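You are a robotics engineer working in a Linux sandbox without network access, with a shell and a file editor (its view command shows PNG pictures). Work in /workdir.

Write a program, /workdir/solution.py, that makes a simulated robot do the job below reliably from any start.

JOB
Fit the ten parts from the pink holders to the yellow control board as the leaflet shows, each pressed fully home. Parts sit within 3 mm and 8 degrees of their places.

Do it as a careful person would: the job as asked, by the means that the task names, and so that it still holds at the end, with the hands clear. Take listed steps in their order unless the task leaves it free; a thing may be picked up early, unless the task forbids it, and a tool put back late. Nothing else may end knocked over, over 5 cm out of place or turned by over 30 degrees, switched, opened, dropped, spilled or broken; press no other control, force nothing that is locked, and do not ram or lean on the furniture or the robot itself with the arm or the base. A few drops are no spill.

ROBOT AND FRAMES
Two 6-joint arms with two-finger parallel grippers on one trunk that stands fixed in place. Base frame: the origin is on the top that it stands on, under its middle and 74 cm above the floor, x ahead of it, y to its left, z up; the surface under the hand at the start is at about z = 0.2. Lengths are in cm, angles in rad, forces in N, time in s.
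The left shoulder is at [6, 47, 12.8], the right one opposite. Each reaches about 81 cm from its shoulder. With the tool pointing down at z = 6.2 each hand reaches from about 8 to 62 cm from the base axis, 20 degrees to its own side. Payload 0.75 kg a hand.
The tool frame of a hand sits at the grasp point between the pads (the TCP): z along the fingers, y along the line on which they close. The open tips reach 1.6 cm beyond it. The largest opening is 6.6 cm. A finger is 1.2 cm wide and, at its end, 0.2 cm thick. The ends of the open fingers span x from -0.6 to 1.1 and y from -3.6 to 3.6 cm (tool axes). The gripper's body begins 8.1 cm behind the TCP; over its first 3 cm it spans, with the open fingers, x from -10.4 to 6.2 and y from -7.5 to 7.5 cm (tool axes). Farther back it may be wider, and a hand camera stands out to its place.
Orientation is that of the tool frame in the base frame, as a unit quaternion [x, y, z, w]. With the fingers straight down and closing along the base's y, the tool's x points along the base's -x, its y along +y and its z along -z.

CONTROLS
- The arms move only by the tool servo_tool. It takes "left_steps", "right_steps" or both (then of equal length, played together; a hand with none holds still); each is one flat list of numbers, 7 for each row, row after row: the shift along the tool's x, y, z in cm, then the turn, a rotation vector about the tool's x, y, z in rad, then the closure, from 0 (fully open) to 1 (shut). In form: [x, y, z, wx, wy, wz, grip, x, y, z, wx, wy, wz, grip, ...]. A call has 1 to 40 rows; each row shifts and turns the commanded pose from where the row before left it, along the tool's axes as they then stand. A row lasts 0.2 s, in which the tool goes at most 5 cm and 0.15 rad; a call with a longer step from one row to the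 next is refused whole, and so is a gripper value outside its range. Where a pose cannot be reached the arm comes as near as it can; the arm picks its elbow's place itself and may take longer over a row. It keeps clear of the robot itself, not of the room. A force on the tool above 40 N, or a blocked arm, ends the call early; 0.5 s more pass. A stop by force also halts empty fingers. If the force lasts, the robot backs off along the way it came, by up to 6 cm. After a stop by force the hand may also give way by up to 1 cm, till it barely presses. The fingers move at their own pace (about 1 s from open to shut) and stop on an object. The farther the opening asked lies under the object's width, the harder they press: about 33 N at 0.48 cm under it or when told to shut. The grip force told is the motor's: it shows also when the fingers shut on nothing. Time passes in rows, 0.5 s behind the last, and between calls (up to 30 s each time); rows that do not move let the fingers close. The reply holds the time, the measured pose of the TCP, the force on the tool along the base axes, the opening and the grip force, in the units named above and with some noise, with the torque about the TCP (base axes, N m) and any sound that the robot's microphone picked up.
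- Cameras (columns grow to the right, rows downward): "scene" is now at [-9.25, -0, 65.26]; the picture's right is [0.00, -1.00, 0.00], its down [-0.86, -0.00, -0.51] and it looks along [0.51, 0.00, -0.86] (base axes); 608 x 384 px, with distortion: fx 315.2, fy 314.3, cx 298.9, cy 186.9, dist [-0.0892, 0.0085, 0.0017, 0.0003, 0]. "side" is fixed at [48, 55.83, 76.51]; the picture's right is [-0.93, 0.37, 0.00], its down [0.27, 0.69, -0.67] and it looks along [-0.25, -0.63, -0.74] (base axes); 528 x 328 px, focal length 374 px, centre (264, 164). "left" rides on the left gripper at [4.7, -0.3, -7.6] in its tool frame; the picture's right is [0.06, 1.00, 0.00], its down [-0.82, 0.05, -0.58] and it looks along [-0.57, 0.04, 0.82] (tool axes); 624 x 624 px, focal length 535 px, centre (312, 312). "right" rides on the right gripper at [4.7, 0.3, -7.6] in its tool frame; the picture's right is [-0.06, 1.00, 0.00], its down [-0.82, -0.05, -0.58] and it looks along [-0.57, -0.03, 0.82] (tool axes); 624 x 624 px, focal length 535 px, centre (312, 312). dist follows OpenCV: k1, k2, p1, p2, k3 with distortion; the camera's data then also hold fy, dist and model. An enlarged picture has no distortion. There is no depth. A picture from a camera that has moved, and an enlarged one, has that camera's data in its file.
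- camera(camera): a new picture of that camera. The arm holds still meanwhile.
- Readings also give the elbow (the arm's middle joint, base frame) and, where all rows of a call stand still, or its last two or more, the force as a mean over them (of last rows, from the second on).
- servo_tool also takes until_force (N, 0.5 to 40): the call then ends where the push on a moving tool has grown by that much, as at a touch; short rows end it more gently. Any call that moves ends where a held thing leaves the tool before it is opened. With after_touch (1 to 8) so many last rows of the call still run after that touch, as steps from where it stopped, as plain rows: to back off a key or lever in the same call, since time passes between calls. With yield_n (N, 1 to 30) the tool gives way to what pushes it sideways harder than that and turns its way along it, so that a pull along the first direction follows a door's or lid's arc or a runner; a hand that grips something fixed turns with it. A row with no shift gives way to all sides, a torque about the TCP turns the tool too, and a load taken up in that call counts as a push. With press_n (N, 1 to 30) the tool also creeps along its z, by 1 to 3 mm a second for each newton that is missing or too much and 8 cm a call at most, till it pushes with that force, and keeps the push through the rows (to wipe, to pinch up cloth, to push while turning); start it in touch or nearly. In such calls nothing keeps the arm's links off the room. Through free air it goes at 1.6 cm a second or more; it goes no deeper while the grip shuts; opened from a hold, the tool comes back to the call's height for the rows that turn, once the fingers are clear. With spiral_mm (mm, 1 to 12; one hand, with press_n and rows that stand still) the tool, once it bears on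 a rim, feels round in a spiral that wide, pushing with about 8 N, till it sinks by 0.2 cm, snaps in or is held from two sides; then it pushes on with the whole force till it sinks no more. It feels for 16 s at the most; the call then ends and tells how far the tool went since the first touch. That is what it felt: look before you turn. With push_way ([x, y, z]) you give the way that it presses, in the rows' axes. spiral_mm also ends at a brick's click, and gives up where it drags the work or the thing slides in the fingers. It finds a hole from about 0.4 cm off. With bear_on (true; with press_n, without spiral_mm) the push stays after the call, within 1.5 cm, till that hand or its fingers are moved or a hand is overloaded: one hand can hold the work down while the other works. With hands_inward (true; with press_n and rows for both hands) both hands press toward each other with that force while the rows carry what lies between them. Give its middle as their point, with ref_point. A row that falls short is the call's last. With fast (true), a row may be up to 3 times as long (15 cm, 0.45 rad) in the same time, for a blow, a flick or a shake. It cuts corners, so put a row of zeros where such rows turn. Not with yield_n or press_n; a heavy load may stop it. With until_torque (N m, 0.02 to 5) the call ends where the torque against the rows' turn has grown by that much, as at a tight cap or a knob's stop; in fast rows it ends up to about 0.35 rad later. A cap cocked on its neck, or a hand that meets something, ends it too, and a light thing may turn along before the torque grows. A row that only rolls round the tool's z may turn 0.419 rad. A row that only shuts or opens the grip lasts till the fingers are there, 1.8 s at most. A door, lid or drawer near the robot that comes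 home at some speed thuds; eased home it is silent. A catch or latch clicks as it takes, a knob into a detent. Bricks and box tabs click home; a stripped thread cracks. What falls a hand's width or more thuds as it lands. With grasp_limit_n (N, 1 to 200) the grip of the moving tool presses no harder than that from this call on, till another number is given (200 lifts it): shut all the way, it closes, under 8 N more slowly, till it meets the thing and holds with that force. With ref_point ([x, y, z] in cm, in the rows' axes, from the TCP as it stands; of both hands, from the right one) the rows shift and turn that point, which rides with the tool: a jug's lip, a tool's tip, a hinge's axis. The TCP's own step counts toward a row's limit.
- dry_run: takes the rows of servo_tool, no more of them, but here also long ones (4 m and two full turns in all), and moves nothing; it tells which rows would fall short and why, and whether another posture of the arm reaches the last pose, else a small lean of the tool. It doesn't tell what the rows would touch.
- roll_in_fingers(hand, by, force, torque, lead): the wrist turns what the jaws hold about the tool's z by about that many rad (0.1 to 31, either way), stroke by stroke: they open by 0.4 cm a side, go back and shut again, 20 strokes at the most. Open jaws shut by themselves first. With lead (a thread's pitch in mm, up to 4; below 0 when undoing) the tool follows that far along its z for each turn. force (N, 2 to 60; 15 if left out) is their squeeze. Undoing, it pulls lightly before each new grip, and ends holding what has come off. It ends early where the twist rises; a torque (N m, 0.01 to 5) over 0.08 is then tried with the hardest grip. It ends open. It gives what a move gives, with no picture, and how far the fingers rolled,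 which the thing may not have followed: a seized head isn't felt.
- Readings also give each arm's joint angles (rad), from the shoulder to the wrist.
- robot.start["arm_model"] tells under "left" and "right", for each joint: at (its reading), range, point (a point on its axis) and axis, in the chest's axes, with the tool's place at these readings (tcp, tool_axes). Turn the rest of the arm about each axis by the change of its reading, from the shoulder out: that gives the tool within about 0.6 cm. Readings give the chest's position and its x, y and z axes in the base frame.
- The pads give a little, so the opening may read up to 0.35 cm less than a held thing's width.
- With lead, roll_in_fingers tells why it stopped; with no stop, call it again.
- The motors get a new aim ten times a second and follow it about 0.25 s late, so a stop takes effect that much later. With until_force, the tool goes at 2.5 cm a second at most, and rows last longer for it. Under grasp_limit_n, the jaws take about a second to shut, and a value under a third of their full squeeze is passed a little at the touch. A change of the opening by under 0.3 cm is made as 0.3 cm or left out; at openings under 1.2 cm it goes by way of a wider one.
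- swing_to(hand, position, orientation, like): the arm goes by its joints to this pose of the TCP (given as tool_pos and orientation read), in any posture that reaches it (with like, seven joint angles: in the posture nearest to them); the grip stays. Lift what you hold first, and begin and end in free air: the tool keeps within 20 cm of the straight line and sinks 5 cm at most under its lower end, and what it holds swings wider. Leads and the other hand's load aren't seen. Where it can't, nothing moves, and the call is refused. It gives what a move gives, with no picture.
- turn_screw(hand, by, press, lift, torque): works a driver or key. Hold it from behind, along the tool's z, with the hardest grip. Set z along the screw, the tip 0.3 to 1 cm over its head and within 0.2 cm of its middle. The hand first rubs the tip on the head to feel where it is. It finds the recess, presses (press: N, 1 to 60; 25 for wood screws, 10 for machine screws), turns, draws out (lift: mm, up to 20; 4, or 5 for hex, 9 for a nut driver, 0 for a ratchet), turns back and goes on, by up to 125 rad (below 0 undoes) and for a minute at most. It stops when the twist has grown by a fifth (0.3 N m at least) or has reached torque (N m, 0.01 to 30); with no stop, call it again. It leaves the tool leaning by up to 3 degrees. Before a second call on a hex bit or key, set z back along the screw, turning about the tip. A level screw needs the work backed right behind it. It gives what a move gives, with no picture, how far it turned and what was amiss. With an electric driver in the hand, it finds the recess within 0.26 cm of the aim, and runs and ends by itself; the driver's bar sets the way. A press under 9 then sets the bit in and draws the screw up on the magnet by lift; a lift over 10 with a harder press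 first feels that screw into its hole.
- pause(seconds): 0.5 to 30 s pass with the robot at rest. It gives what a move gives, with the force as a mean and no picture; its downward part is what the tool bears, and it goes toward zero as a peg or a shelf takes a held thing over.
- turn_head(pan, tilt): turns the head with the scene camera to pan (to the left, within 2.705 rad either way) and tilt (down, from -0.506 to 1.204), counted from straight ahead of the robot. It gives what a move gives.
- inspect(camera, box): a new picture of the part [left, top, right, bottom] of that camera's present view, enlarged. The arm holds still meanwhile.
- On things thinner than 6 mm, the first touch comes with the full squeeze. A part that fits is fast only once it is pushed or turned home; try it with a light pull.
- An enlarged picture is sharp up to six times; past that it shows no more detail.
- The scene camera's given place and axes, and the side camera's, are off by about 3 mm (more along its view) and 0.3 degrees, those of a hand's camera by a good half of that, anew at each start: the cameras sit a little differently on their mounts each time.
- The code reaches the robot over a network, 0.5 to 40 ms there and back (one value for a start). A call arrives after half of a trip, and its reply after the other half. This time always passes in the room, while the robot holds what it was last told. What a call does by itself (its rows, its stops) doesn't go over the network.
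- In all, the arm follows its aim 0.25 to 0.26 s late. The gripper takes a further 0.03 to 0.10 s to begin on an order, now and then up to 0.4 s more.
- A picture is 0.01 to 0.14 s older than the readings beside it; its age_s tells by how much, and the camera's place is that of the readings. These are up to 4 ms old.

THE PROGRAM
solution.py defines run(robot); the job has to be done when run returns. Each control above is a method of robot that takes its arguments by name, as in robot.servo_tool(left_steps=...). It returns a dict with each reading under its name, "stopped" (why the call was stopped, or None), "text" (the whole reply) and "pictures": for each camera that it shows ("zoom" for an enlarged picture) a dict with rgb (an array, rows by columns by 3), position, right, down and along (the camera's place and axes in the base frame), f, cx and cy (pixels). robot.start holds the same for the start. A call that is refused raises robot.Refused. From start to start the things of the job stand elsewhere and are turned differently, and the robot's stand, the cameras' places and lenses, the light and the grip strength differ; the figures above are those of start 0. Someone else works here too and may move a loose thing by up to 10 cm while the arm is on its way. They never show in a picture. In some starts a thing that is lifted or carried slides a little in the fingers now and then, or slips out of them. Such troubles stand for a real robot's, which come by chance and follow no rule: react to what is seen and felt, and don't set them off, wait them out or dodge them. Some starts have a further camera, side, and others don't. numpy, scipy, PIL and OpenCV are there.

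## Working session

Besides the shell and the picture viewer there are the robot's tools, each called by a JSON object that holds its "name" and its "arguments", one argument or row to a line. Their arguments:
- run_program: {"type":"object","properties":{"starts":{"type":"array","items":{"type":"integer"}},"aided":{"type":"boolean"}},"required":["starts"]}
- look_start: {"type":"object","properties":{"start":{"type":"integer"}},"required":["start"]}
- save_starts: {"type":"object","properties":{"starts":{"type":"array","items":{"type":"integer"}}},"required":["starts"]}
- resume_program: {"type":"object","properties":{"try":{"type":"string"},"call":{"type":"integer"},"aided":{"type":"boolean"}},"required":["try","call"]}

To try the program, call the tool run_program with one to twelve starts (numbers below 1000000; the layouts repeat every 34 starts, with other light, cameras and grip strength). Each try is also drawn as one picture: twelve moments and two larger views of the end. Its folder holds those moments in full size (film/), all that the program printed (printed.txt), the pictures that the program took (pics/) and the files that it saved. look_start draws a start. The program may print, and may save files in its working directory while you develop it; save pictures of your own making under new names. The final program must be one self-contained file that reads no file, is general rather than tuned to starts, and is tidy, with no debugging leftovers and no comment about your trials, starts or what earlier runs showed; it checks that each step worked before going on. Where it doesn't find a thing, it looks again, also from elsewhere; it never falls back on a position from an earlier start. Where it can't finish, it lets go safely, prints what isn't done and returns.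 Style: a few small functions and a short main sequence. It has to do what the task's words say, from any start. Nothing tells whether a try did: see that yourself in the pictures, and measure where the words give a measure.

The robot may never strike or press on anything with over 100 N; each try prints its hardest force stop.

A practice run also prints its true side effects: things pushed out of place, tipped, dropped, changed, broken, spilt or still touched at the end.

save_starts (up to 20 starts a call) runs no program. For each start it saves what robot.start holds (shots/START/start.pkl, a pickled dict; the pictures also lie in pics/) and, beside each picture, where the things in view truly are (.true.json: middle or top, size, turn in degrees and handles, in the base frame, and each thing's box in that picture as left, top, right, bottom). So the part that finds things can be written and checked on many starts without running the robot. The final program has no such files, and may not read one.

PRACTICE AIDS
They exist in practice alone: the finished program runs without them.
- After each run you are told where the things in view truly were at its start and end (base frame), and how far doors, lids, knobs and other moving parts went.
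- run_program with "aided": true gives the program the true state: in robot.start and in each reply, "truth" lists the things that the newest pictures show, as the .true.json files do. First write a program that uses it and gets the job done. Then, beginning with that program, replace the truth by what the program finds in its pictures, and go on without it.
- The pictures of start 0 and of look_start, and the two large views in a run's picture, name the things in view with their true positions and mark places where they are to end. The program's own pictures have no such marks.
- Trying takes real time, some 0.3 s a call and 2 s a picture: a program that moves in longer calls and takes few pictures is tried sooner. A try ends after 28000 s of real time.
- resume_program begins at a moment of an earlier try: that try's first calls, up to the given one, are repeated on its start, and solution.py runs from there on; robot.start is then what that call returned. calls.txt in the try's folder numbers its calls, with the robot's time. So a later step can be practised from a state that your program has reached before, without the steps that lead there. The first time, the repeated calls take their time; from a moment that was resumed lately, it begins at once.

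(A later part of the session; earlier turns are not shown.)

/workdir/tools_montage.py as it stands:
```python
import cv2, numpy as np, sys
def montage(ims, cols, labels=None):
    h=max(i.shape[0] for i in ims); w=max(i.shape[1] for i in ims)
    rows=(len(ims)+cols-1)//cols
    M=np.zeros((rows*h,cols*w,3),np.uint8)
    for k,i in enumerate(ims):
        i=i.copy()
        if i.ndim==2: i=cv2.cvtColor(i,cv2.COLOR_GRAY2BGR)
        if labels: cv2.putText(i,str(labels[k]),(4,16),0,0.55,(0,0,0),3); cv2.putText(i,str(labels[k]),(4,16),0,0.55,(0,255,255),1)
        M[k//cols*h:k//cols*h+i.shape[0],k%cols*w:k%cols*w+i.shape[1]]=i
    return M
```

View /workdir/runs/005_start0/film.png

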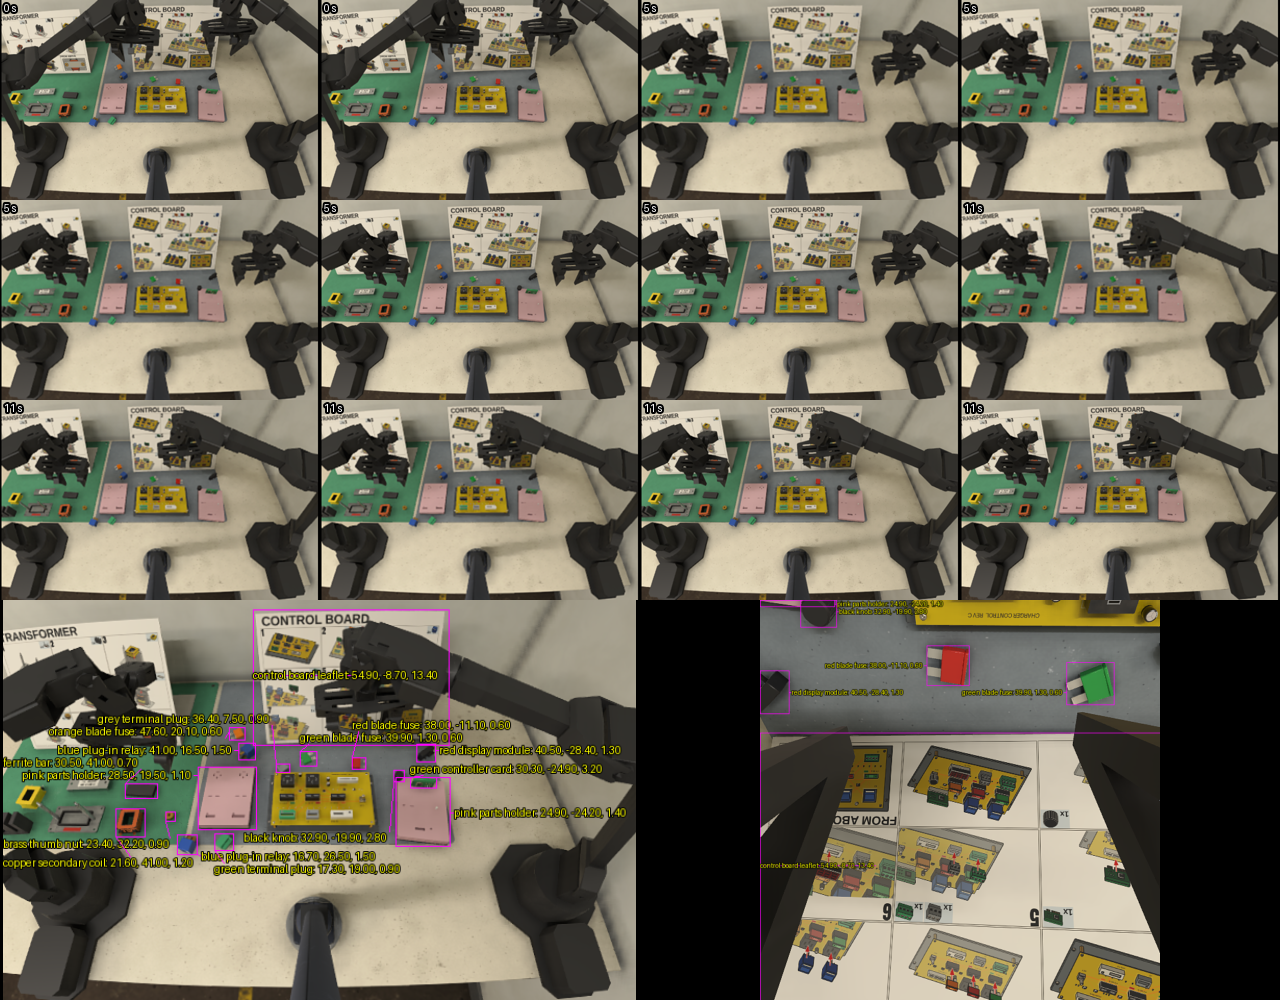

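```bash
cd /workdir; python3 -c "
from tools_montage import *
d='runs/005_start0/pics/'
cv2.imwrite('tmp/a.png',montage([cv2.imread(d+n+'.png') for n in ['007_zoom','008_zoom','009_zoom','014_zoom','015_zoom']],2))
cv2.imwrite('tmp/b.png',montage([cv2.imread(d+n+'.png')[::-1,::-1] for n in ['011_right','013_right','018_right']],3))
"
```

```text
(no output)
```

View /workdir/tmp/a.png

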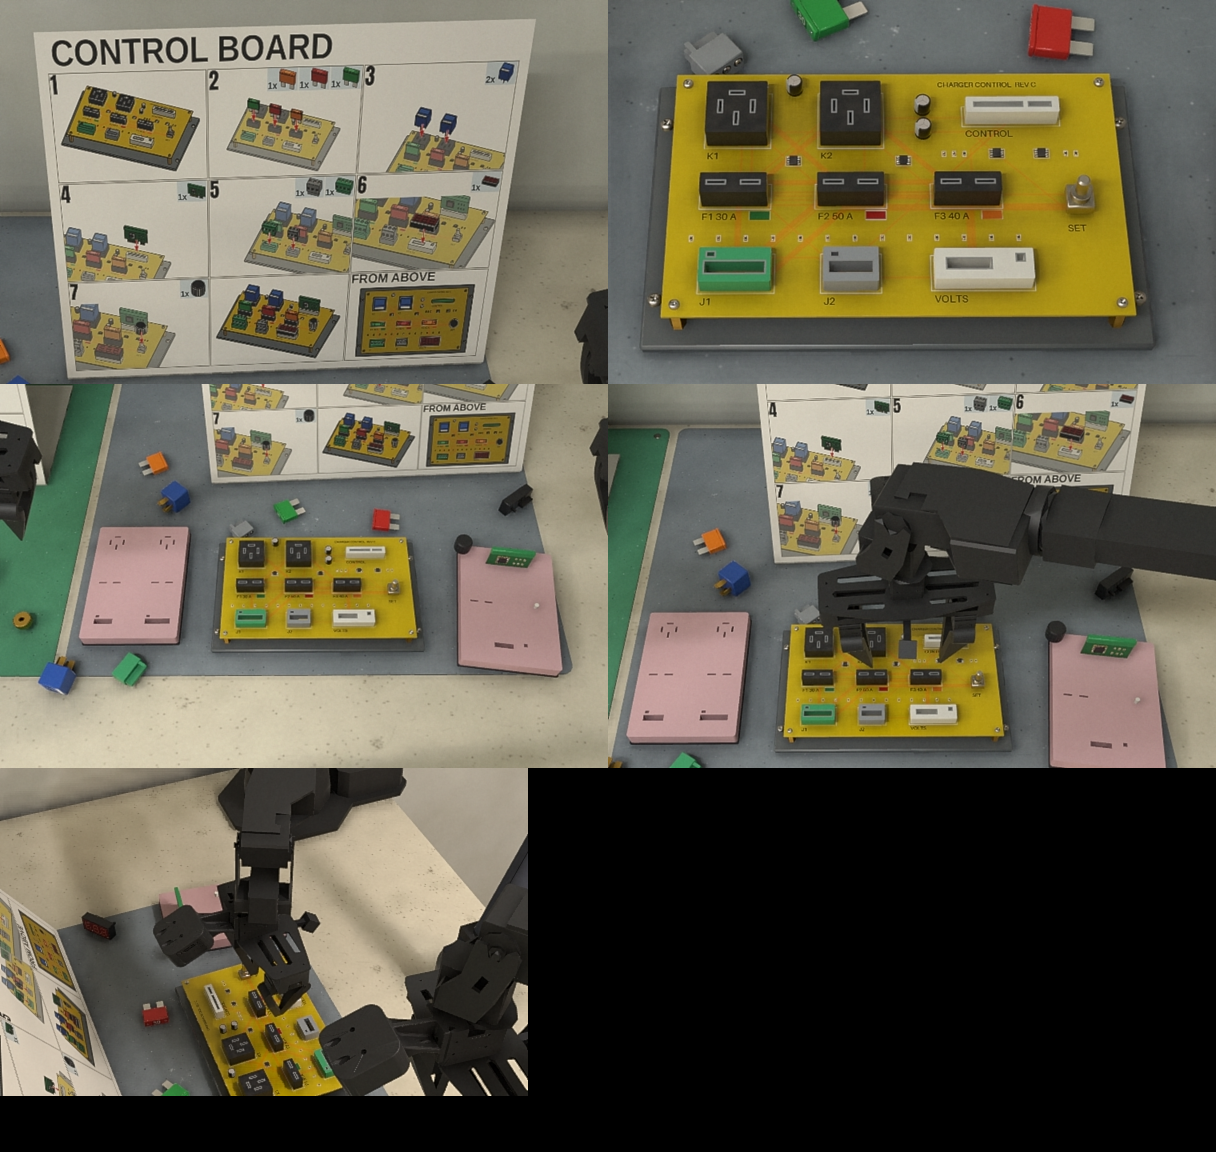

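View /workdir/tmp/b.png

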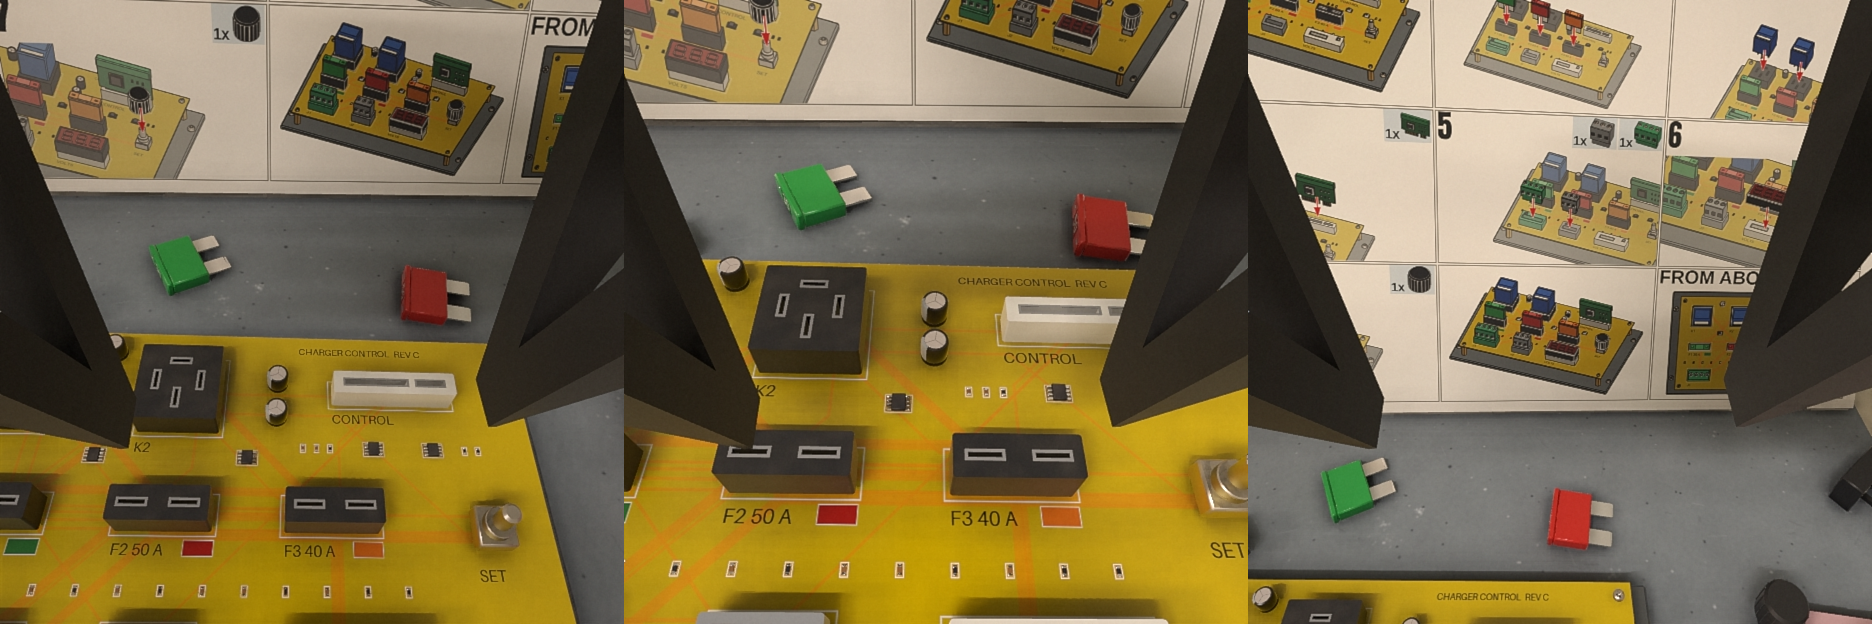

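```bash
cd /workdir; mkdir -p dev
cat > dev/lib0.py <<'E'
import numpy as np, pickle, time
from scipy.spatial.transform import Rotation as Rot
DOWN=np.diag([-1.,1,-1])
def rv(v): return Rot.from_rotvec(v).as_matrix()
def pose(r,h):
    return np.array(r[h+'_tool_pos']), Rot.from_quat(r[h+'_orientation']).as_matrix()
def rows(p,R,p1,R1,grip=0,step=3.,turn=.12):
    w=Rot.from_matrix(R.T@R1).as_rotvec()
    n=int(max(1,np.ceil(np.linalg.norm(p1-p)/step),np.ceil(np.linalg.norm(w)/turn)))
    out=[]
    for i in range(n):
        Ri=R@rv(w*i/n)
        out+=list(Ri.T@(p1-p)/n)+list(w/n)+[grip]
    return [float(x) for x in out]
class Bot:
    def __init__(s,robot):
        s.robot=robot; s.r=robot.start; s.log=[]
        s.cmd={h:pose(s.r,h) for h in('left','right')}; s.grip={'left':0,'right':0}
    def go(s,h,p1,R1=None,grip=None,step=3.,hold=0,**kw):
        p,R=s.cmd[h]; p1=np.array(p1,float); R1=R if R1 is None else R1
        if grip is not None: s.grip[h]=grip
        rw=rows(p,R,p1,R1,s.grip[h],step)+[0,0,0,0,0,0,s.grip[h]]*hold
        for i in range(0,len(rw),280):
            s.r=s.robot.servo_tool(**{h+'_steps':rw[i:i+280]},**kw)
        s.cmd[h]=(p1,R1)
        s.log.append(('go',h,p1,R1,{k:v for k,v in s.r.items() if k!='pictures'}))
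        return s.r
    def pic(s,cam,box=None,tag=''):
        z=s.robot.camera(camera=cam) if box is None else s.robot.inspect(camera=cam,box=[int(b) for b in box])
        p=list(z['pictures'].values())[0]
        s.log.append(('pic',cam,tag,p,z.get('truth'),{k:v for k,v in s.r.items() if k!='pictures'}))
        return p
    def save(s): pickle.dump(s.log,open('log.pkl','wb'))
E
cat > solution.py <<'E'
import sys; sys.path.insert(0,'/workdir/dev')
from lib0 import *
def run(robot):
    b=Bot(robot)
    b.go('left',[22,28,22],DOWN)
    p=np.array([26,-5,10.])
    b.go('right',p,DOWN)
    print(robot.dry_run(right_steps=[0,0,1,0,0,0,0])['text'])
    print(robot.dry_run(right_steps=[0,40,1,0,0,0,0])['text'])
    for k in range(3):
        b.go('right',p,hold=5); print(b.r['right_tool_pos'])
    for ax in range(3):
        for d in [.1]*12+[-.1]*24+[.1]*12:
            p=p.copy(); p[ax]+=d
            b.go('right',p)
    b.save()
E
```

```text
(no output)
```

{"name": "run_program", "arguments": {
  "starts": [0]
}}

```text
start 0: the program ran to its end; ended at 113 s after 151 calls; force stops 0; side effects: none; picture: runs/006_start0/film.png
truly, at the start (base frame, cm): blue plug-in relay middle [16.7, 26.5, 1.5], turned 164.0 degrees; blue plug-in relay middle [41.0, 16.5, 1.5], turned 138.0 degrees; green controller card middle [30.3, -24.9, 3.2], turned -97.0 degrees; green blade fuse middle [39.9, 1.3, 0.6], turned -152.0 degrees; red blade fuse middle [38.0, -11.1, 0.6], turned 173.0 degrees; orange blade fuse middle [47.6, 20.1, 0.6], turned 26.0 degrees; green terminal plug middle [17.3, 19.0, 0.9], turned 148.0 degrees; grey terminal plug middle [36.4, 7.5, 0.9], turned -50.0 degrees; red display module middle [40.5, -28.4, 1.3], turned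 128.0 degrees; black knob middle [32.9, -19.9, 2.8], turned 33.0 degrees; pink parts holder middle [24.9, -24.2, 1.4], turned -97.0 degrees; pink parts holder middle [28.5, 19.5, 1.1], turned -90.0 degrees; control board leaflet middle [54.9, -8.7, 13.4], turned -87.0 degrees; brass thumb nut middle [23.4, 32.2, 0.9], turned 90.0 degrees; ferrite bar middle [30.5, 41.0, 0.7], turned -94.0 degrees; copper secondary coil middle [21.6, 41.0, 1.2], turned -86.0 degrees
truly, at the end (base frame, cm): blue plug-in relay middle [16.7, 26.5, 1.5], turned 164.0 degrees; blue plug-in relay middle [41.0, 16.5, 1.5], turned 138.0 degrees; green controller card middle [30.3, -24.9, 3.2], turned -97.0 degrees; green blade fuse middle [39.9, 1.3, 0.6], turned -152.0 degrees; red blade fuse middle [38.0, -11.1, 0.6], turned 173.0 degrees; orange blade fuse middle [47.6, 20.1, 0.6], turned 26.0 degrees; green terminal plug middle [17.3, 19.0, 0.9], turned 148.0 degrees; grey terminal plug middle [36.4, 7.5, 0.9], turned -50.0 degrees; red display module middle [40.5, -28.4, 1.3], turned 128.0 degrees; black knob middle [32.9, -19.9, 2.8], turned 33.0 degrees; pink parts holder middle [24.9, -24.2, 1.4], turned -97.0 degrees; brass thumb nut middle [23.4, 32.2, 0.9], turned 90.0 degrees; pink parts holder middle [28.5, 19.5, 1.1], turned -90.0 degrees; copper secondary coil middle [21.6, 41.0, 1.2], turned -86.0 degrees; ferrite bar middle [30.5, 41.0, 0.7], turned -94.0 degrees; control board leaflet middle [54.9, -8.7, 13.4], turned -87.0 degrees
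every row is in reach
right hand would fall short: row 1 (row 1: the arm is stretched; short by 27.7 cm and 0.0 rad; no clear posture reaches the last pose from here)
[26.08, -5.22, 9.97]
[26.08, -5.19, 9.98]
[26.09, -5.17, 9.99]
```

```bash
cd /workdir; python3 -c "import matplotlib; print(matplotlib.__version__)"; pip list 2>/dev/null; python3 - <<'E'
import pickle,numpy as np
L=pickle.load(open('runs/006_start0/log.pkl','rb'))
L=L[5:]
for ax in range(3):
    print('ax',ax)
    for e in L[ax*48:ax*48+48:2]:
        print(np.round(e[2],2), np.round(np.array(e[4]['right_tool_pos'])-e[2],2), e[4]['right_contact_force'], e[4]['right_orientation'])
E
```

```text
ax 0
[26.1 -5.  10. ] [ 0.01 -0.16 -0.02] [-2.8, -6.4, -1.5] [-0.002, 1.0, -0.003, 0.001]
[26.3 -5.  10. ] [-0.22 -0.16 -0.1 ] [-2.9, -5.2, -1.1] [-0.002, 1.0, -0.004, 0.001]
[26.5 -5.  10. ] [-0.18 -0.1  -0.07] [-2.8, -5.3, -0.7] [0.0, 1.0, -0.002, 0.002]
[26.7 -5.  10. ] [-0.28 -0.09 -0.06] [-2.8, -4.2, -0.3] [-0.001, 1.0, -0.002, 0.002]
[26.9 -5.  10. ] [-0.3  -0.15 -0.04] [-3.8, -7.1, -1.3] [-0.001, 1.0, -0.002, 0.002]
[27.1 -5.  10. ] [-0.34 -0.08 -0.06] [-4.0, -6.8, -2.1] [-0.001, 1.0, -0.004, 0.001]
[27.1 -5.  10. ] [-0.1  -0.09 -0.02] [-3.3, -5.1, -0.5] [-0.001, 1.0, -0.002, 0.002]
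[26.9 -5.  10. ] [ 0.11 -0.07 -0.02] [0.6, 0.9, 0.9] [-0.001, 1.0, -0.002, 0.002]
[26.7 -5.  10. ] [ 0.32 -0.03 -0.05] [1.5, 2.5, 1.2] [-0.001, 1.0, -0.002, 0.002]
[26.5 -5.  10. ] [ 0.39  0.04 -0.07] [1.6, 2.1, 1.0] [-0.002, 1.0, -0.002, 0.002]
[26.3 -5.  10. ] [ 0.32  0.01 -0.26] [3.3, 6.0, 1.3] [-0.002, 1.0, -0.003, 0.001]
[26.1 -5.  10. ] [ 0.35  0.01 -0.36] [3.5, 4.6, -0.2] [-0.001, 1.0, -0.004, 0.001]
[25.9 -5.  10. ] [ 0.35  0.01 -0.49] [4.8, 7.4, 0.0] [-0.001, 1.0, -0.005, 0.0]
[25.7 -5.  10. ] [ 0.38 -0.04 -0.62] [5.6, 8.5, -0.6] [-0.001, 1.0, -0.007, -0.001]
[25.5 -5.  10. ] [ 0.37  0.04 -0.64] [4.6, 7.3, -0.2] [-0.001, 1.0, -0.007, 0.0]
[25.3 -5.  10. ] [ 0.34  0.01 -0.71] [4.6, 8.2, -0.5] [-0.002, 1.0, -0.007, 0.0]
[25.1 -5.  10. ] [ 0.41  0.06 -0.74] [4.8, 8.5, 0.1] [-0.002, 1.0, -0.007, 0.0]
[24.9 -5.  10. ] [ 0.35 -0.01 -0.74] [4.6, 8.8, -0.1] [-0.002, 1.0, -0.007, 0.0]
[24.9 -5.  10. ] [ 0.25  0.02 -0.75] [4.4, 10.1, -0.5] [-0.002, 1.0, -0.007, 0.0]
[25.1 -5.  10. ] [ 0.01 -0.03 -0.74] [1.3, 2.0, -2.3] [-0.002, 1.0, -0.009, -0.001]
[25.3 -5.  10. ] [-0.19 -0.05 -0.72] [-0.6, 1.0, -2.5] [-0.002, 1.0, -0.009, -0.001]
[25.5 -5.  10. ] [-0.28 -0.09 -0.67] [-1.6, -2.6, -3.0] [-0.001, 1.0, -0.009, -0.001]
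[25.7 -5.  10. ] [-0.22 -0.13 -0.5 ] [-1.9, -4.5, -1.7] [-0.001, 1.0, -0.008, -0.001]
[25.9 -5.  10. ] [-0.24 -0.14 -0.41] [-3.3, -5.2, -2.1] [-0.001, 1.0, -0.007, 0.0]
ax 1
[26.  -4.9 10. ] [-0.15 -0.12 -0.14] [-5.2, -6.2, -1.7] [0.0, 1.0, -0.004, 0.001]
[26.  -4.7 10. ] [-0.11 -0.26 -0.03] [-3.8, -8.1, -2.1] [0.0, 1.0, -0.003, 0.002]
[26.  -4.5 10. ] [-0.01 -0.27 -0.03] [-4.1, -7.8, -0.9] [0.0, 1.0, -0.003, 0.002]
[26.  -4.3 10. ] [ 0.09 -0.26 -0.04] [-3.6, -7.3, -1.2] [0.0, 1.0, -0.003, 0.002]
[26.  -4.1 10. ] [ 0.15 -0.33  0.02] [-4.0, -8.1, -1.8] [0.0, 1.0, -0.003, 0.002]
[26.  -3.9 10. ] [ 0.21 -0.36 -0.01] [-3.9, -7.7, -1.9] [0.0, 1.0, -0.003, 0.002]
[26.  -3.9 10. ] [ 0.21 -0.15 -0.06] [0.2, -1.5, 1.3] [-0.001, 1.0, -0.003, 0.002]
[26.  -4.1 10. ] [ 0.22  0.07 -0.07] [1.6, 3.8, 2.1] [-0.002, 1.0, -0.002, 0.003]
[26.  -4.3 10. ] [ 0.14  0.1  -0.37] [3.0, 7.1, 0.6] [-0.002, 1.0, -0.004, 0.001]
[26.  -4.5 10. ] [ 0.06  0.13 -0.63] [4.2, 8.8, -1.1] [-0.002, 1.0, -0.007, 0.0]
[26.  -4.7 10. ] [-0.05  0.1  -0.64] [3.6, 8.8, 0.5] [-0.002, 1.0, -0.008, 0.0]
[26.  -4.9 10. ] [-0.07  0.21 -0.68] [2.7, 9.3, -0.5] [-0.001, 1.0, -0.008, 0.0]
[26.  -5.1 10. ] [ 0.01  0.22 -0.64] [4.4, 9.3, -0.1] [0.0, 1.0, -0.007, 0.0]
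[26.  -5.3 10. ] [-0.01  0.24 -0.68] [3.8, 8.6, -1.1] [0.0, 1.0, -0.008, 0.0]
[26.  -5.5 10. ] [-0.06  0.24 -0.75] [4.1, 8.0, -1.2] [0.0, 1.0, -0.008, 0.0]
[26.  -5.7 10. ] [-0.07  0.25 -0.67] [4.0, 9.1, -0.4] [-0.001, 1.0, -0.007, 0.0]
[26.  -5.9 10. ] [-0.05  0.16 -0.62] [2.5, 8.5, 0.5] [0.0, 1.0, -0.007, 0.0]
[26.  -6.1 10. ] [-0.09  0.13 -0.63] [3.4, 8.9, -0.3] [-0.001, 1.0, -0.007, 0.0]
[26.  -6.1 10. ] [-0.05  0.08 -0.59] [3.2, 8.0, -0.7] [-0.001, 1.0, -0.007, 0.0]
[26.  -5.9 10. ] [-0.1  -0.18 -0.57] [-0.1, -1.3, -2.1] [-0.001, 1.0, -0.009, -0.001]
[26.  -5.7 10. ] [-0.03 -0.32 -0.46] [-2.2, -5.1, -2.7] [-0.001, 1.0, -0.008, 0.0]
[26.  -5.5 10. ] [ 0.06 -0.32 -0.19] [-3.0, -6.2, -1.0] [-0.001, 1.0, -0.004, 0.001]
[26.  -5.3 10. ] [ 0.15 -0.32 -0.05] [-3.1, -7.2, -0.6] [-0.001, 1.0, -0.003, 0.002]
[26.  -5.1 10. ] [ 0.16 -0.41 -0.03] [-2.7, -7.1, -1.0] [-0.001, 1.0, -0.003, 0.002]
ax 2
[26.  -5.  10.1] [ 0.16 -0.37 -0.08] [-2.9, -8.0, -1.7] [-0.001, 1.0, -0.003, 0.002]
[26.  -5.  10.3] [ 0.12 -0.35 -0.16] [-3.2, -8.3, -1.3] [-0.001, 1.0, -0.003, 0.002]
[26.  -5.  10.5] [ 0.14 -0.28 -0.13] [-3.2, -7.0, -1.4] [-0.001, 1.0, -0.003, 0.002]
[26.  -5.  10.7] [ 0.17 -0.28 -0.16] [-2.7, -5.9, -1.9] [-0.001, 1.0, -0.004, 0.002]
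[26.  -5.  10.9] [ 0.15 -0.31 -0.31] [-2.8, -6.1, -2.0] [-0.001, 1.0, -0.005, 0.001]
[26.  -5.  11.1] [ 0.14 -0.23 -0.28] [-3.1, -6.4, -1.8] [-0.001, 1.0, -0.005, 0.001]
[26.  -5.  11.1] [ 0.14 -0.22 -0.24] [0.0, -0.7, 0.2] [-0.002, 1.0, -0.005, 0.001]
[26.  -5.  10.9] [ 0.18 -0.09 -0.05] [0.5, -0.3, 0.1] [-0.001, 1.0, -0.003, 0.002]
[26.  -5.  10.7] [0.24 0.01 0.11] [1.6, 1.0, 2.5] [-0.002, 1.0, 0.0, 0.004]
[26.  -5.  10.5] [0.23 0.05 0.27] [1.3, 1.1, 2.1] [-0.002, 1.0, 0.001, 0.004]
[26.  -5.  10.3] [0.27 0.1  0.39] [1.4, 1.4, 3.1] [-0.002, 1.0, 0.003, 0.004]
[26.  -5.  10.1] [0.21 0.   0.31] [0.9, 1.9, 2.7] [-0.002, 1.0, 0.002, 0.004]
[26.  -5.   9.9] [0.23 0.04 0.46] [0.9, 1.3, 2.0] [-0.002, 1.0, 0.003, 0.005]
[26.  -5.   9.7] [0.23 0.08 0.46] [0.0, -1.2, 2.1] [-0.002, 1.0, 0.003, 0.004]
[26.  -5.   9.5] [0.26 0.12 0.43] [-0.3, 0.5, 2.3] [-0.001, 1.0, 0.003, 0.005]
[26.  -5.   9.3] [0.26 0.1  0.44] [0.7, 1.0, 3.3] [-0.002, 1.0, 0.003, 0.005]
[26.  -5.   9.1] [0.23 0.09 0.49] [0.5, 1.0, 2.9] [-0.002, 1.0, 0.003, 0.005]
[26.  -5.   8.9] [0.21 0.06 0.36] [2.4, 0.9, 1.9] [-0.002, 1.0, 0.003, 0.004]
[26.  -5.   8.9] [0.18 0.   0.28] [-1.0, -2.8, 0.9] [-0.002, 1.0, 0.002, 0.004]
[26.  -5.   9.1] [ 0.13 -0.08  0.06] [-0.7, -3.0, 0.0] [-0.002, 1.0, -0.001, 0.002]
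[26.  -5.   9.3] [ 0.1  -0.16 -0.14] [-1.4, -2.8, -0.8] [-0.002, 1.0, -0.004, 0.002]
[26.  -5.   9.5] [ 0.03 -0.26 -0.33] [-2.6, -5.7, -1.9] [-0.002, 1.0, -0.006, 0.001]
[26.  -5.   9.7] [ 0.08 -0.21 -0.37] [-2.2, -4.9, -2.6] [-0.002, 1.0, -0.005, 0.001]
[26.  -5.   9.9] [ 0.04 -0.28 -0.52] [-1.8, -4.1, -1.2] [-0.002, 1.0, -0.008, 0.0]Traceback (most recent call last):
  File "<string>", line 1, in <module>
    import matplotlib; print(matplotlib.__version__)
    ^^^^^^^^^^^^^^^^^
ModuleNotFoundError: No module named 'matplotlib'
```

```bash
cd /workdir; cat > dev/kin.py <<'E'
import numpy as np
from scipy.spatial.transform import Rotation
UPPER, FORE, HAND = 30.594, 30.0, 20.0
SHOULDER = {'left': np.array([6, 47, 12.8]), 'right': np.array([6, -47, 12.8])}
def rot(v): return Rotation.from_rotvec(v).as_matrix()
def rx(a): return rot([a,0,0])
def ry(a): return rot([0,a,0])
def rz(a): return rot([0,0,a])
def frame(R=np.eye(3),p=(0,0,0)):
    T=np.eye(4); T[:3,:3]=R; T[:3,3]=p; return T
inv=np.linalg.inv
def fk(h,q):
    A=rz(q[0])@ry(q[1]); F=A@ry(q[2]); R=F@rz(q[3])@ry(q[4])@rz(q[5])
    return frame(R,SHOULDER[h]+UPPER*A[:,2]+FORE*F[:,2]+HAND*R[:,2])
def ik(h,T):
    w=T[:3,3]-HAND*T[:3,2]-SHOULDER[h]; d=np.linalg.norm(w)
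    if d>UPPER+FORE: return None
    az=np.arctan2(w[1],w[0])
    a=np.arccos(w[2]/d)-np.arccos((UPPER**2+d*d-FORE**2)/(2*UPPER*d))
    e=np.arccos((d*d-UPPER**2-FORE**2)/(2*UPPER*FORE))
    W=(rz(az)@ry(a+e)).T@T[:3,:3]
    return np.array([az,a,e,np.arctan2(W[1,2],W[0,2]),np.arccos(W[2,2]),np.arctan2(W[2,1],-W[2,0])])
def read(r,h): return frame(Rotation.from_quat(r[h+'_orientation']).as_matrix(),r[h+'_tool_pos'])
def cam_pose(p): return frame(np.array([p['right'],p['down'],p['along']]).T,p['position'])
E
python3 - <<'E'
import pickle,numpy as np,sys
sys.path.insert(0,'dev')
from kin import *
np.set_printoptions(suppress=True,precision=1,linewidth=150)
L=pickle.load(open('runs/006_start0/log.pkl','rb'))
print(ik('right',read(L[1][4],'right'))*1000,L[1][4]['right_joint angles'])
print(ik('left',read(L[1][4],'left'))*1000,L[1][4]['left_joint angles'])
L=L[5:]
q0=ik('right',frame(L[0][3],L[0][2]))
for e in L[:48:2]+L[96::3]:
    qc=ik('right',frame(e[3],e[2])); qm=ik('right',read(e[4],'right'))
    print((qc-q0)*1000,(qc-qm)*1000)
E
```

```text
[1124.6  608.  1229.7   -3.6 1311.1 1121.5] [1.124, 0.412, 0.0, 1.426, -0.003, 1.311, 1.121]
[-871.1 -170.9 1772.6   -1.3 1538.3 -871.1] [0.869, -0.367, 0.0, 1.969, 0.002, 1.538, 0.869]
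[0. 0. 0. 0. 0. 0.] [-0.2  1.5 -3.1  4.6 -2.9  2.6]
[-3.9  2.9 -4.7  0.   1.8 -3.9] [-5.   2.9 -8.1  5.4 -1.1 -2.5]
[-7.7  5.9 -9.4  0.   3.6 -7.7] [-4.8  3.8 -8.5  5.5  2.9 -6.3]
[-11.6   8.8 -14.2   0.    5.4 -11.6] [ -6.8   5.1 -10.3   5.5   3.3  -6.3]
[-15.4  11.8 -19.1   0.    7.2 -15.4] [ -6.6   7.4 -13.4   5.5   4.1  -6.1]
[-19.2  14.9 -24.    0.    9.1 -19.2] [-8.   2.8 -6.6  5.5 -2.5 -7.4]
[-19.2  14.9 -24.    0.    9.1 -19.2] [-3.3  2.9 -5.3  5.5  0.7 -2.7]
[-15.4  11.8 -19.1   0.    7.2 -15.4] [ 0.5 -0.9  0.8  5.5 -1.7  1.1]
[-11.6   8.8 -14.2   0.    5.4 -11.6] [ 4.1 -5.6  7.3  5.5 -3.5  4.7]
[-7.7  5.9 -9.4  0.   3.6 -7.7] [ 4.8 -8.9 11.9  5.5 -4.9  7.4]
[-3.9  2.9 -4.7  0.   1.8 -3.9] [  4.2 -10.4   7.8   4.6  -1.9   7. ]
[0. 0. 0. 0. 0. 0.] [  4.4 -13.    8.5   5.5  -1.8   5. ]
[ 3.9 -2.9  4.6  0.  -1.7  3.9] [  4.8 -15.9   8.7   4.5  -1.8   5.6]
[ 7.8 -5.7  9.2  0.  -3.5  7.8] [  5.9 -19.1   9.2   4.4  -3.6   6.8]
[11.7 -8.6 13.7  0.  -5.2 11.7] [  4.3 -20.9  11.5   6.2  -3.2   4.6]
[ 15.6 -11.4  18.2   0.   -6.9  15.6] [  4.  -20.2   7.9   6.1  -0.3   6.3]
[ 19.6 -14.1  22.6   0.   -8.5  19.6] [  5.  -23.   11.2   6.1  -1.    7.3]
[ 23.5 -16.9  27.    0.  -10.1  23.5] [  4.5 -20.    6.4   6.1   0.9   6.8]
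[ 23.5 -16.9  27.    0.  -10.1  23.5] [  2.2 -19.7   5.4   6.    1.5   4.6]
[ 19.6 -14.1  22.6   0.   -8.5  19.6] [ -2.  -17.7   2.7   5.8  -2.2   0.4]
[ 15.6 -11.4  18.2   0.   -6.9  15.6] [ -5.7 -14.2  -2.3   5.8  -0.7  -3.3]
[11.7 -8.6 13.7  0.  -5.2 11.7] [ -7.1 -11.2  -5.3   5.9  -0.7  -6.7]
[ 7.8 -5.7  9.2  0.  -3.5  7.8] [-5.2 -7.9 -4.7  5.1 -2.8 -4.6]
[ 3.9 -2.9  4.6  0.  -1.7  3.9] [-6.  -4.6 -6.8  6.1 -1.3 -5.6]
[ 1.9 -2.4  0.3  0.   2.   1.9] [  3.9   5.7 -11.9   6.4   2.5   4.2]
[ 1.9 -5.  -5.8  0.  10.8  1.9] [  2.1   2.6 -11.2   7.3   3.    2.2]
[  1.9  -7.6 -11.9   0.   19.5   1.9] [ 2.9  1.  -7.1  7.3  0.6  3.1]
[  1.9 -10.1 -18.3   0.   28.3   1.9] [ 2.3 -1.8 -3.7  6.3 -2.7  2.8]
[  1.9 -10.9 -20.4   0.   31.3   1.9] [ 2.1 -2.8 -3.8  6.3 -1.6  4.6]
[  1.9  -8.4 -14.    0.   22.5   1.9] [ 2.  -1.8  3.3  6.5 -0.6  4.5]
[ 1.9 -5.9 -7.8  0.  13.7  1.9] [ 1.3  1.   7.7  6.5 -3.4  3.7]
[ 1.9 -3.2 -1.7  0.   4.9  1.9] [ 1.7  3.4  7.2  5.7 -3.6  4.3]
[ 1.9 -0.5  4.3  0.  -3.8  1.9] [ 1.3  6.1  6.   6.6 -2.4  3.6]
[  1.9   2.3  10.2   0.  -12.5   1.9] [ 0.9  3.8  9.1  6.7 -3.1  3.1]
[  1.9   5.1  16.    0.  -21.1   1.9] [ 1.4  3.9  8.9  6.7 -3.1  3.5]
[  1.9   8.1  21.6   0.  -29.7   1.9] [ 0.5  3.6  9.5  6.7 -3.3  2.6]
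[  1.9   9.1  23.5   0.  -32.6   1.9] [1.1 4.9 1.8 5.7 0.4 3.5]
[  1.9   6.1  17.9   0.  -24.    1.9] [ 0.2  0.9 -2.9  7.4  1.   2.1]
[  1.9   3.2  12.1   0.  -15.3   1.9] [-0.  -2.5 -7.5  7.3  0.   1.9]
[ 1.9  0.4  6.3  0.  -6.7  1.9] [ 0.7 -5.9 -6.2  6.3 -0.6  3. ]
```

```bash
cd /workdir; cat >> dev/lib0.py <<'E'
from kin import *
def jgo(b,h,T,grip=None,hold=1,**kw):
    """joint interpolated move"""
    T0=frame(b.cmd[h][1],b.cmd[h][0]); q0=ik(h,T0); q1=ik(h,T)
    assert q1 is not None and q1[4]<2.19 and abs(q1[5])<3.05 and abs(q1[3])<3.05,(q1,T)
    if grip is not None: b.grip[h]=grip
    n=1
    while True:
        Ts=[fk(h,q0+(q1-q0)*i/n) for i in range(n+1)]
        D=[inv(Ts[i])@Ts[i+1] for i in range(n)]
        R=[list(d[:3,3])+list(Rot.from_matrix(d[:3,:3]).as_rotvec())+[b.grip[h]] for d in D]
        if all(np.linalg.norm(r[:3])<4 and np.linalg.norm(r[3:6])<.14 for r in R): break
        n+=1
    R+=[[0]*6+[b.grip[h]]]*hold
    for i in range(0,len(R),40):
        b.r=b.robot.servo_tool(**{h+'_steps':[float(x) for r in R[i:i+40] for x in r]},**kw)
        if b.r['stopped']: print('STOP',b.r['stopped'])
    b.cmd[h]=(T[:3,3].copy(),T[:3,:3].copy())
    b.log.append(('go',h,T[:3,3],T[:3,:3],{k:v for k,v in b.r.items() if k!='pictures'}))
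def project(p,X):
    c=(np.atleast_2d(X)-p['position'])@np.array([p['right'],p['down'],p['along']]).T
    u=c[:,:2]/c[:,2:]
    if 'dist' in p:
        k1,k2,p1,p2,k3=p['dist']; r2=(u**2).sum(1); x,y=u.T; g=1+k1*r2+k2*r2**2+k3*r2**3
        u=np.c_[x*g+2*p1*x*y+p2*(r2+2*x*x),y*g+p1*(r2+2*y*y)+2*p2*x*y]
    return u*[p['f'],p.get('fy',p['f'])]+[p['cx'],p['cy']]
def zoom_at(b,cam,full,X,k,tag=''):
    u=project(full,X)[0]; H,W=full['rgb'].shape[:2]; w,h=W/k,H/k
    x0=np.clip(u[0]-w/2,0,W-w); y0=np.clip(u[1]-h/2,0,H-h)
    return b.pic(cam,[x0,y0,x0+w,y0+h],tag)
E
cat > solution.py <<'E'
import sys; sys.path.insert(0,'/workdir/dev')
from lib0 import *
def run(robot):
    b=Bot(robot)
    for h,s in(('left',1),('right',-1)):
        jgo(b,h,frame(DOWN,[22,38*s,24]))
    b.r=robot.turn_head(pan=0,tilt=1.0)
    full=b.pic('scene',tag='full')
    for x in (17,36):
        for y in (17,-6,-29):
            zoom_at(b,'scene',full,[x+(3 if x>30 else 0),y,0],3,'tile')
    th=b.log[2][4]
    for t in th:
        if any(w in t['name'] for w in('relay','fuse','terminal','card','display','knob')):
            zoom_at(b,'scene',full,t['centre'],6,t['name'])
    b.save()
E
```

```text
(no output)
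```

{"name": "run_program", "arguments": {
  "starts": [0],
  "aided": true
}}

```text
start 0: the program ran to its end; ended at 6 s after 20 calls; force stops 0; side effects: none; picture: runs/007_start0/film.png
truly, at the start (base frame, cm): blue plug-in relay middle [16.7, 26.5, 1.5], turned 164.0 degrees; blue plug-in relay middle [41.0, 16.5, 1.5], turned 138.0 degrees; green controller card middle [30.3, -24.9, 3.2], turned -97.0 degrees; green blade fuse middle [39.9, 1.3, 0.6], turned -152.0 degrees; red blade fuse middle [38.0, -11.1, 0.6], turned 173.0 degrees; orange blade fuse middle [47.6, 20.1, 0.6], turned 26.0 degrees; green terminal plug middle [17.3, 19.0, 0.9], turned 148.0 degrees; grey terminal plug middle [36.4, 7.5, 0.9], turned -50.0 degrees; red display module middle [40.5, -28.4, 1.3], turned 128.0 degrees; black knob middle [32.9, -19.9, 2.8], turned 33.0 degrees; pink parts holder middle [24.9, -24.2, 1.4], turned -97.0 degrees; pink parts holder middle [28.5, 19.5, 1.1], turned -90.0 degrees; control board leaflet middle [54.9, -8.7, 13.4], turned -87.0 degrees; brass thumb nut middle [23.4, 32.2, 0.9], turned 90.0 degrees; ferrite bar middle [30.5, 41.0, 0.7], turned -94.0 degrees; copper secondary coil middle [21.6, 41.0, 1.2], turned -86.0 degrees
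truly, at the end (base frame, cm): blue plug-in relay middle [16.7, 26.5, 1.5], turned 164.0 degrees; blue plug-in relay middle [41.0, 16.5, 1.5], turned 138.0 degrees; green controller card middle [30.3, -24.9, 3.2], turned -97.0 degrees; green blade fuse middle [39.9, 1.3, 0.6], turned -152.0 degrees; red blade fuse middle [38.0, -11.1, 0.6], turned 173.0 degrees; orange blade fuse middle [47.6, 20.1, 0.6], turned 26.0 degrees; green terminal plug middle [17.3, 19.0, 0.9], turned 148.0 degrees; grey terminal plug middle [36.4, 7.5, 0.9], turned -50.0 degrees; red display module middle [40.5, -28.4, 1.3], turned 128.0 degrees; black knob middle [32.9, -19.9, 2.8], turned 33.0 degrees; copper secondary coil middle [21.6, 41.0, 1.2], turned -86.0 degrees; brass thumb nut middle [23.4, 32.2, 0.9], turned 90.0 degrees; ferrite bar middle [30.5, 41.0, 0.7], turned -94.0 degrees; pink parts holder middle [24.9, -24.2, 1.4], turned -97.0 degrees; transformer foot plate middle [23.0, 55.0, 4.2], turned -90.0 degrees; pink parts holder middle [28.5, 19.5, 1.1], turned -90.0 degrees
```

```bash
cd /workdir; cat > dev/show.py <<'E'
import sys,pickle; sys.path.insert(0,'/workdir')
from tools_montage import *
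def pics(run):
    import glob
    d=glob.glob(f'/workdir/runs/{run}*')[0]
    return [e for e in pickle.load(open(d+'/log.pkl','rb')) if e[0]=='pic']
def bgr(p): return np.ascontiguousarray(p['rgb'][...,::-1])
E
python3 - <<'E'
import sys; sys.path.insert(0,'/workdir/dev')
from show import *
P=pics('007')
cv2.imwrite('/workdir/tmp/a.png',montage([bgr(P[0][3])]+[bgr(e[3]) for e in P[1:3]]+[bgr(e[3])[92:292,204:404].repeat(2,0).repeat(2,1)[8:392] for e in P[7:16]],3))
print([(e[3]['f'],e[3]['cx'],e[3]['cy']) for e in P])
E
```

```text
[(315.2, 298.9, 186.9), (903.4, 536.9, 11.9), (917.7, 223.3, 11.7), (877.0, -78.3, 14.0), (913.1, 504.5, 252.8), (925.0, 235.3, 252.5), (898.3, -28.4, 253.0), (1776.4, 1009.5, -145.2), (1854.1, 688.5, 371.7), (1816.3, -312.8, 180.4), (1873.2, 336.3, 335.4), (1859.8, 46.9, 299.4), (1835.4, 745.1, 471.2), (1819.6, 815.5, -144.7), (1870.4, 486.3, 275.8), (1803.4, -333.4, 357.5), (1836.2, -181.4, 227.8)]
```

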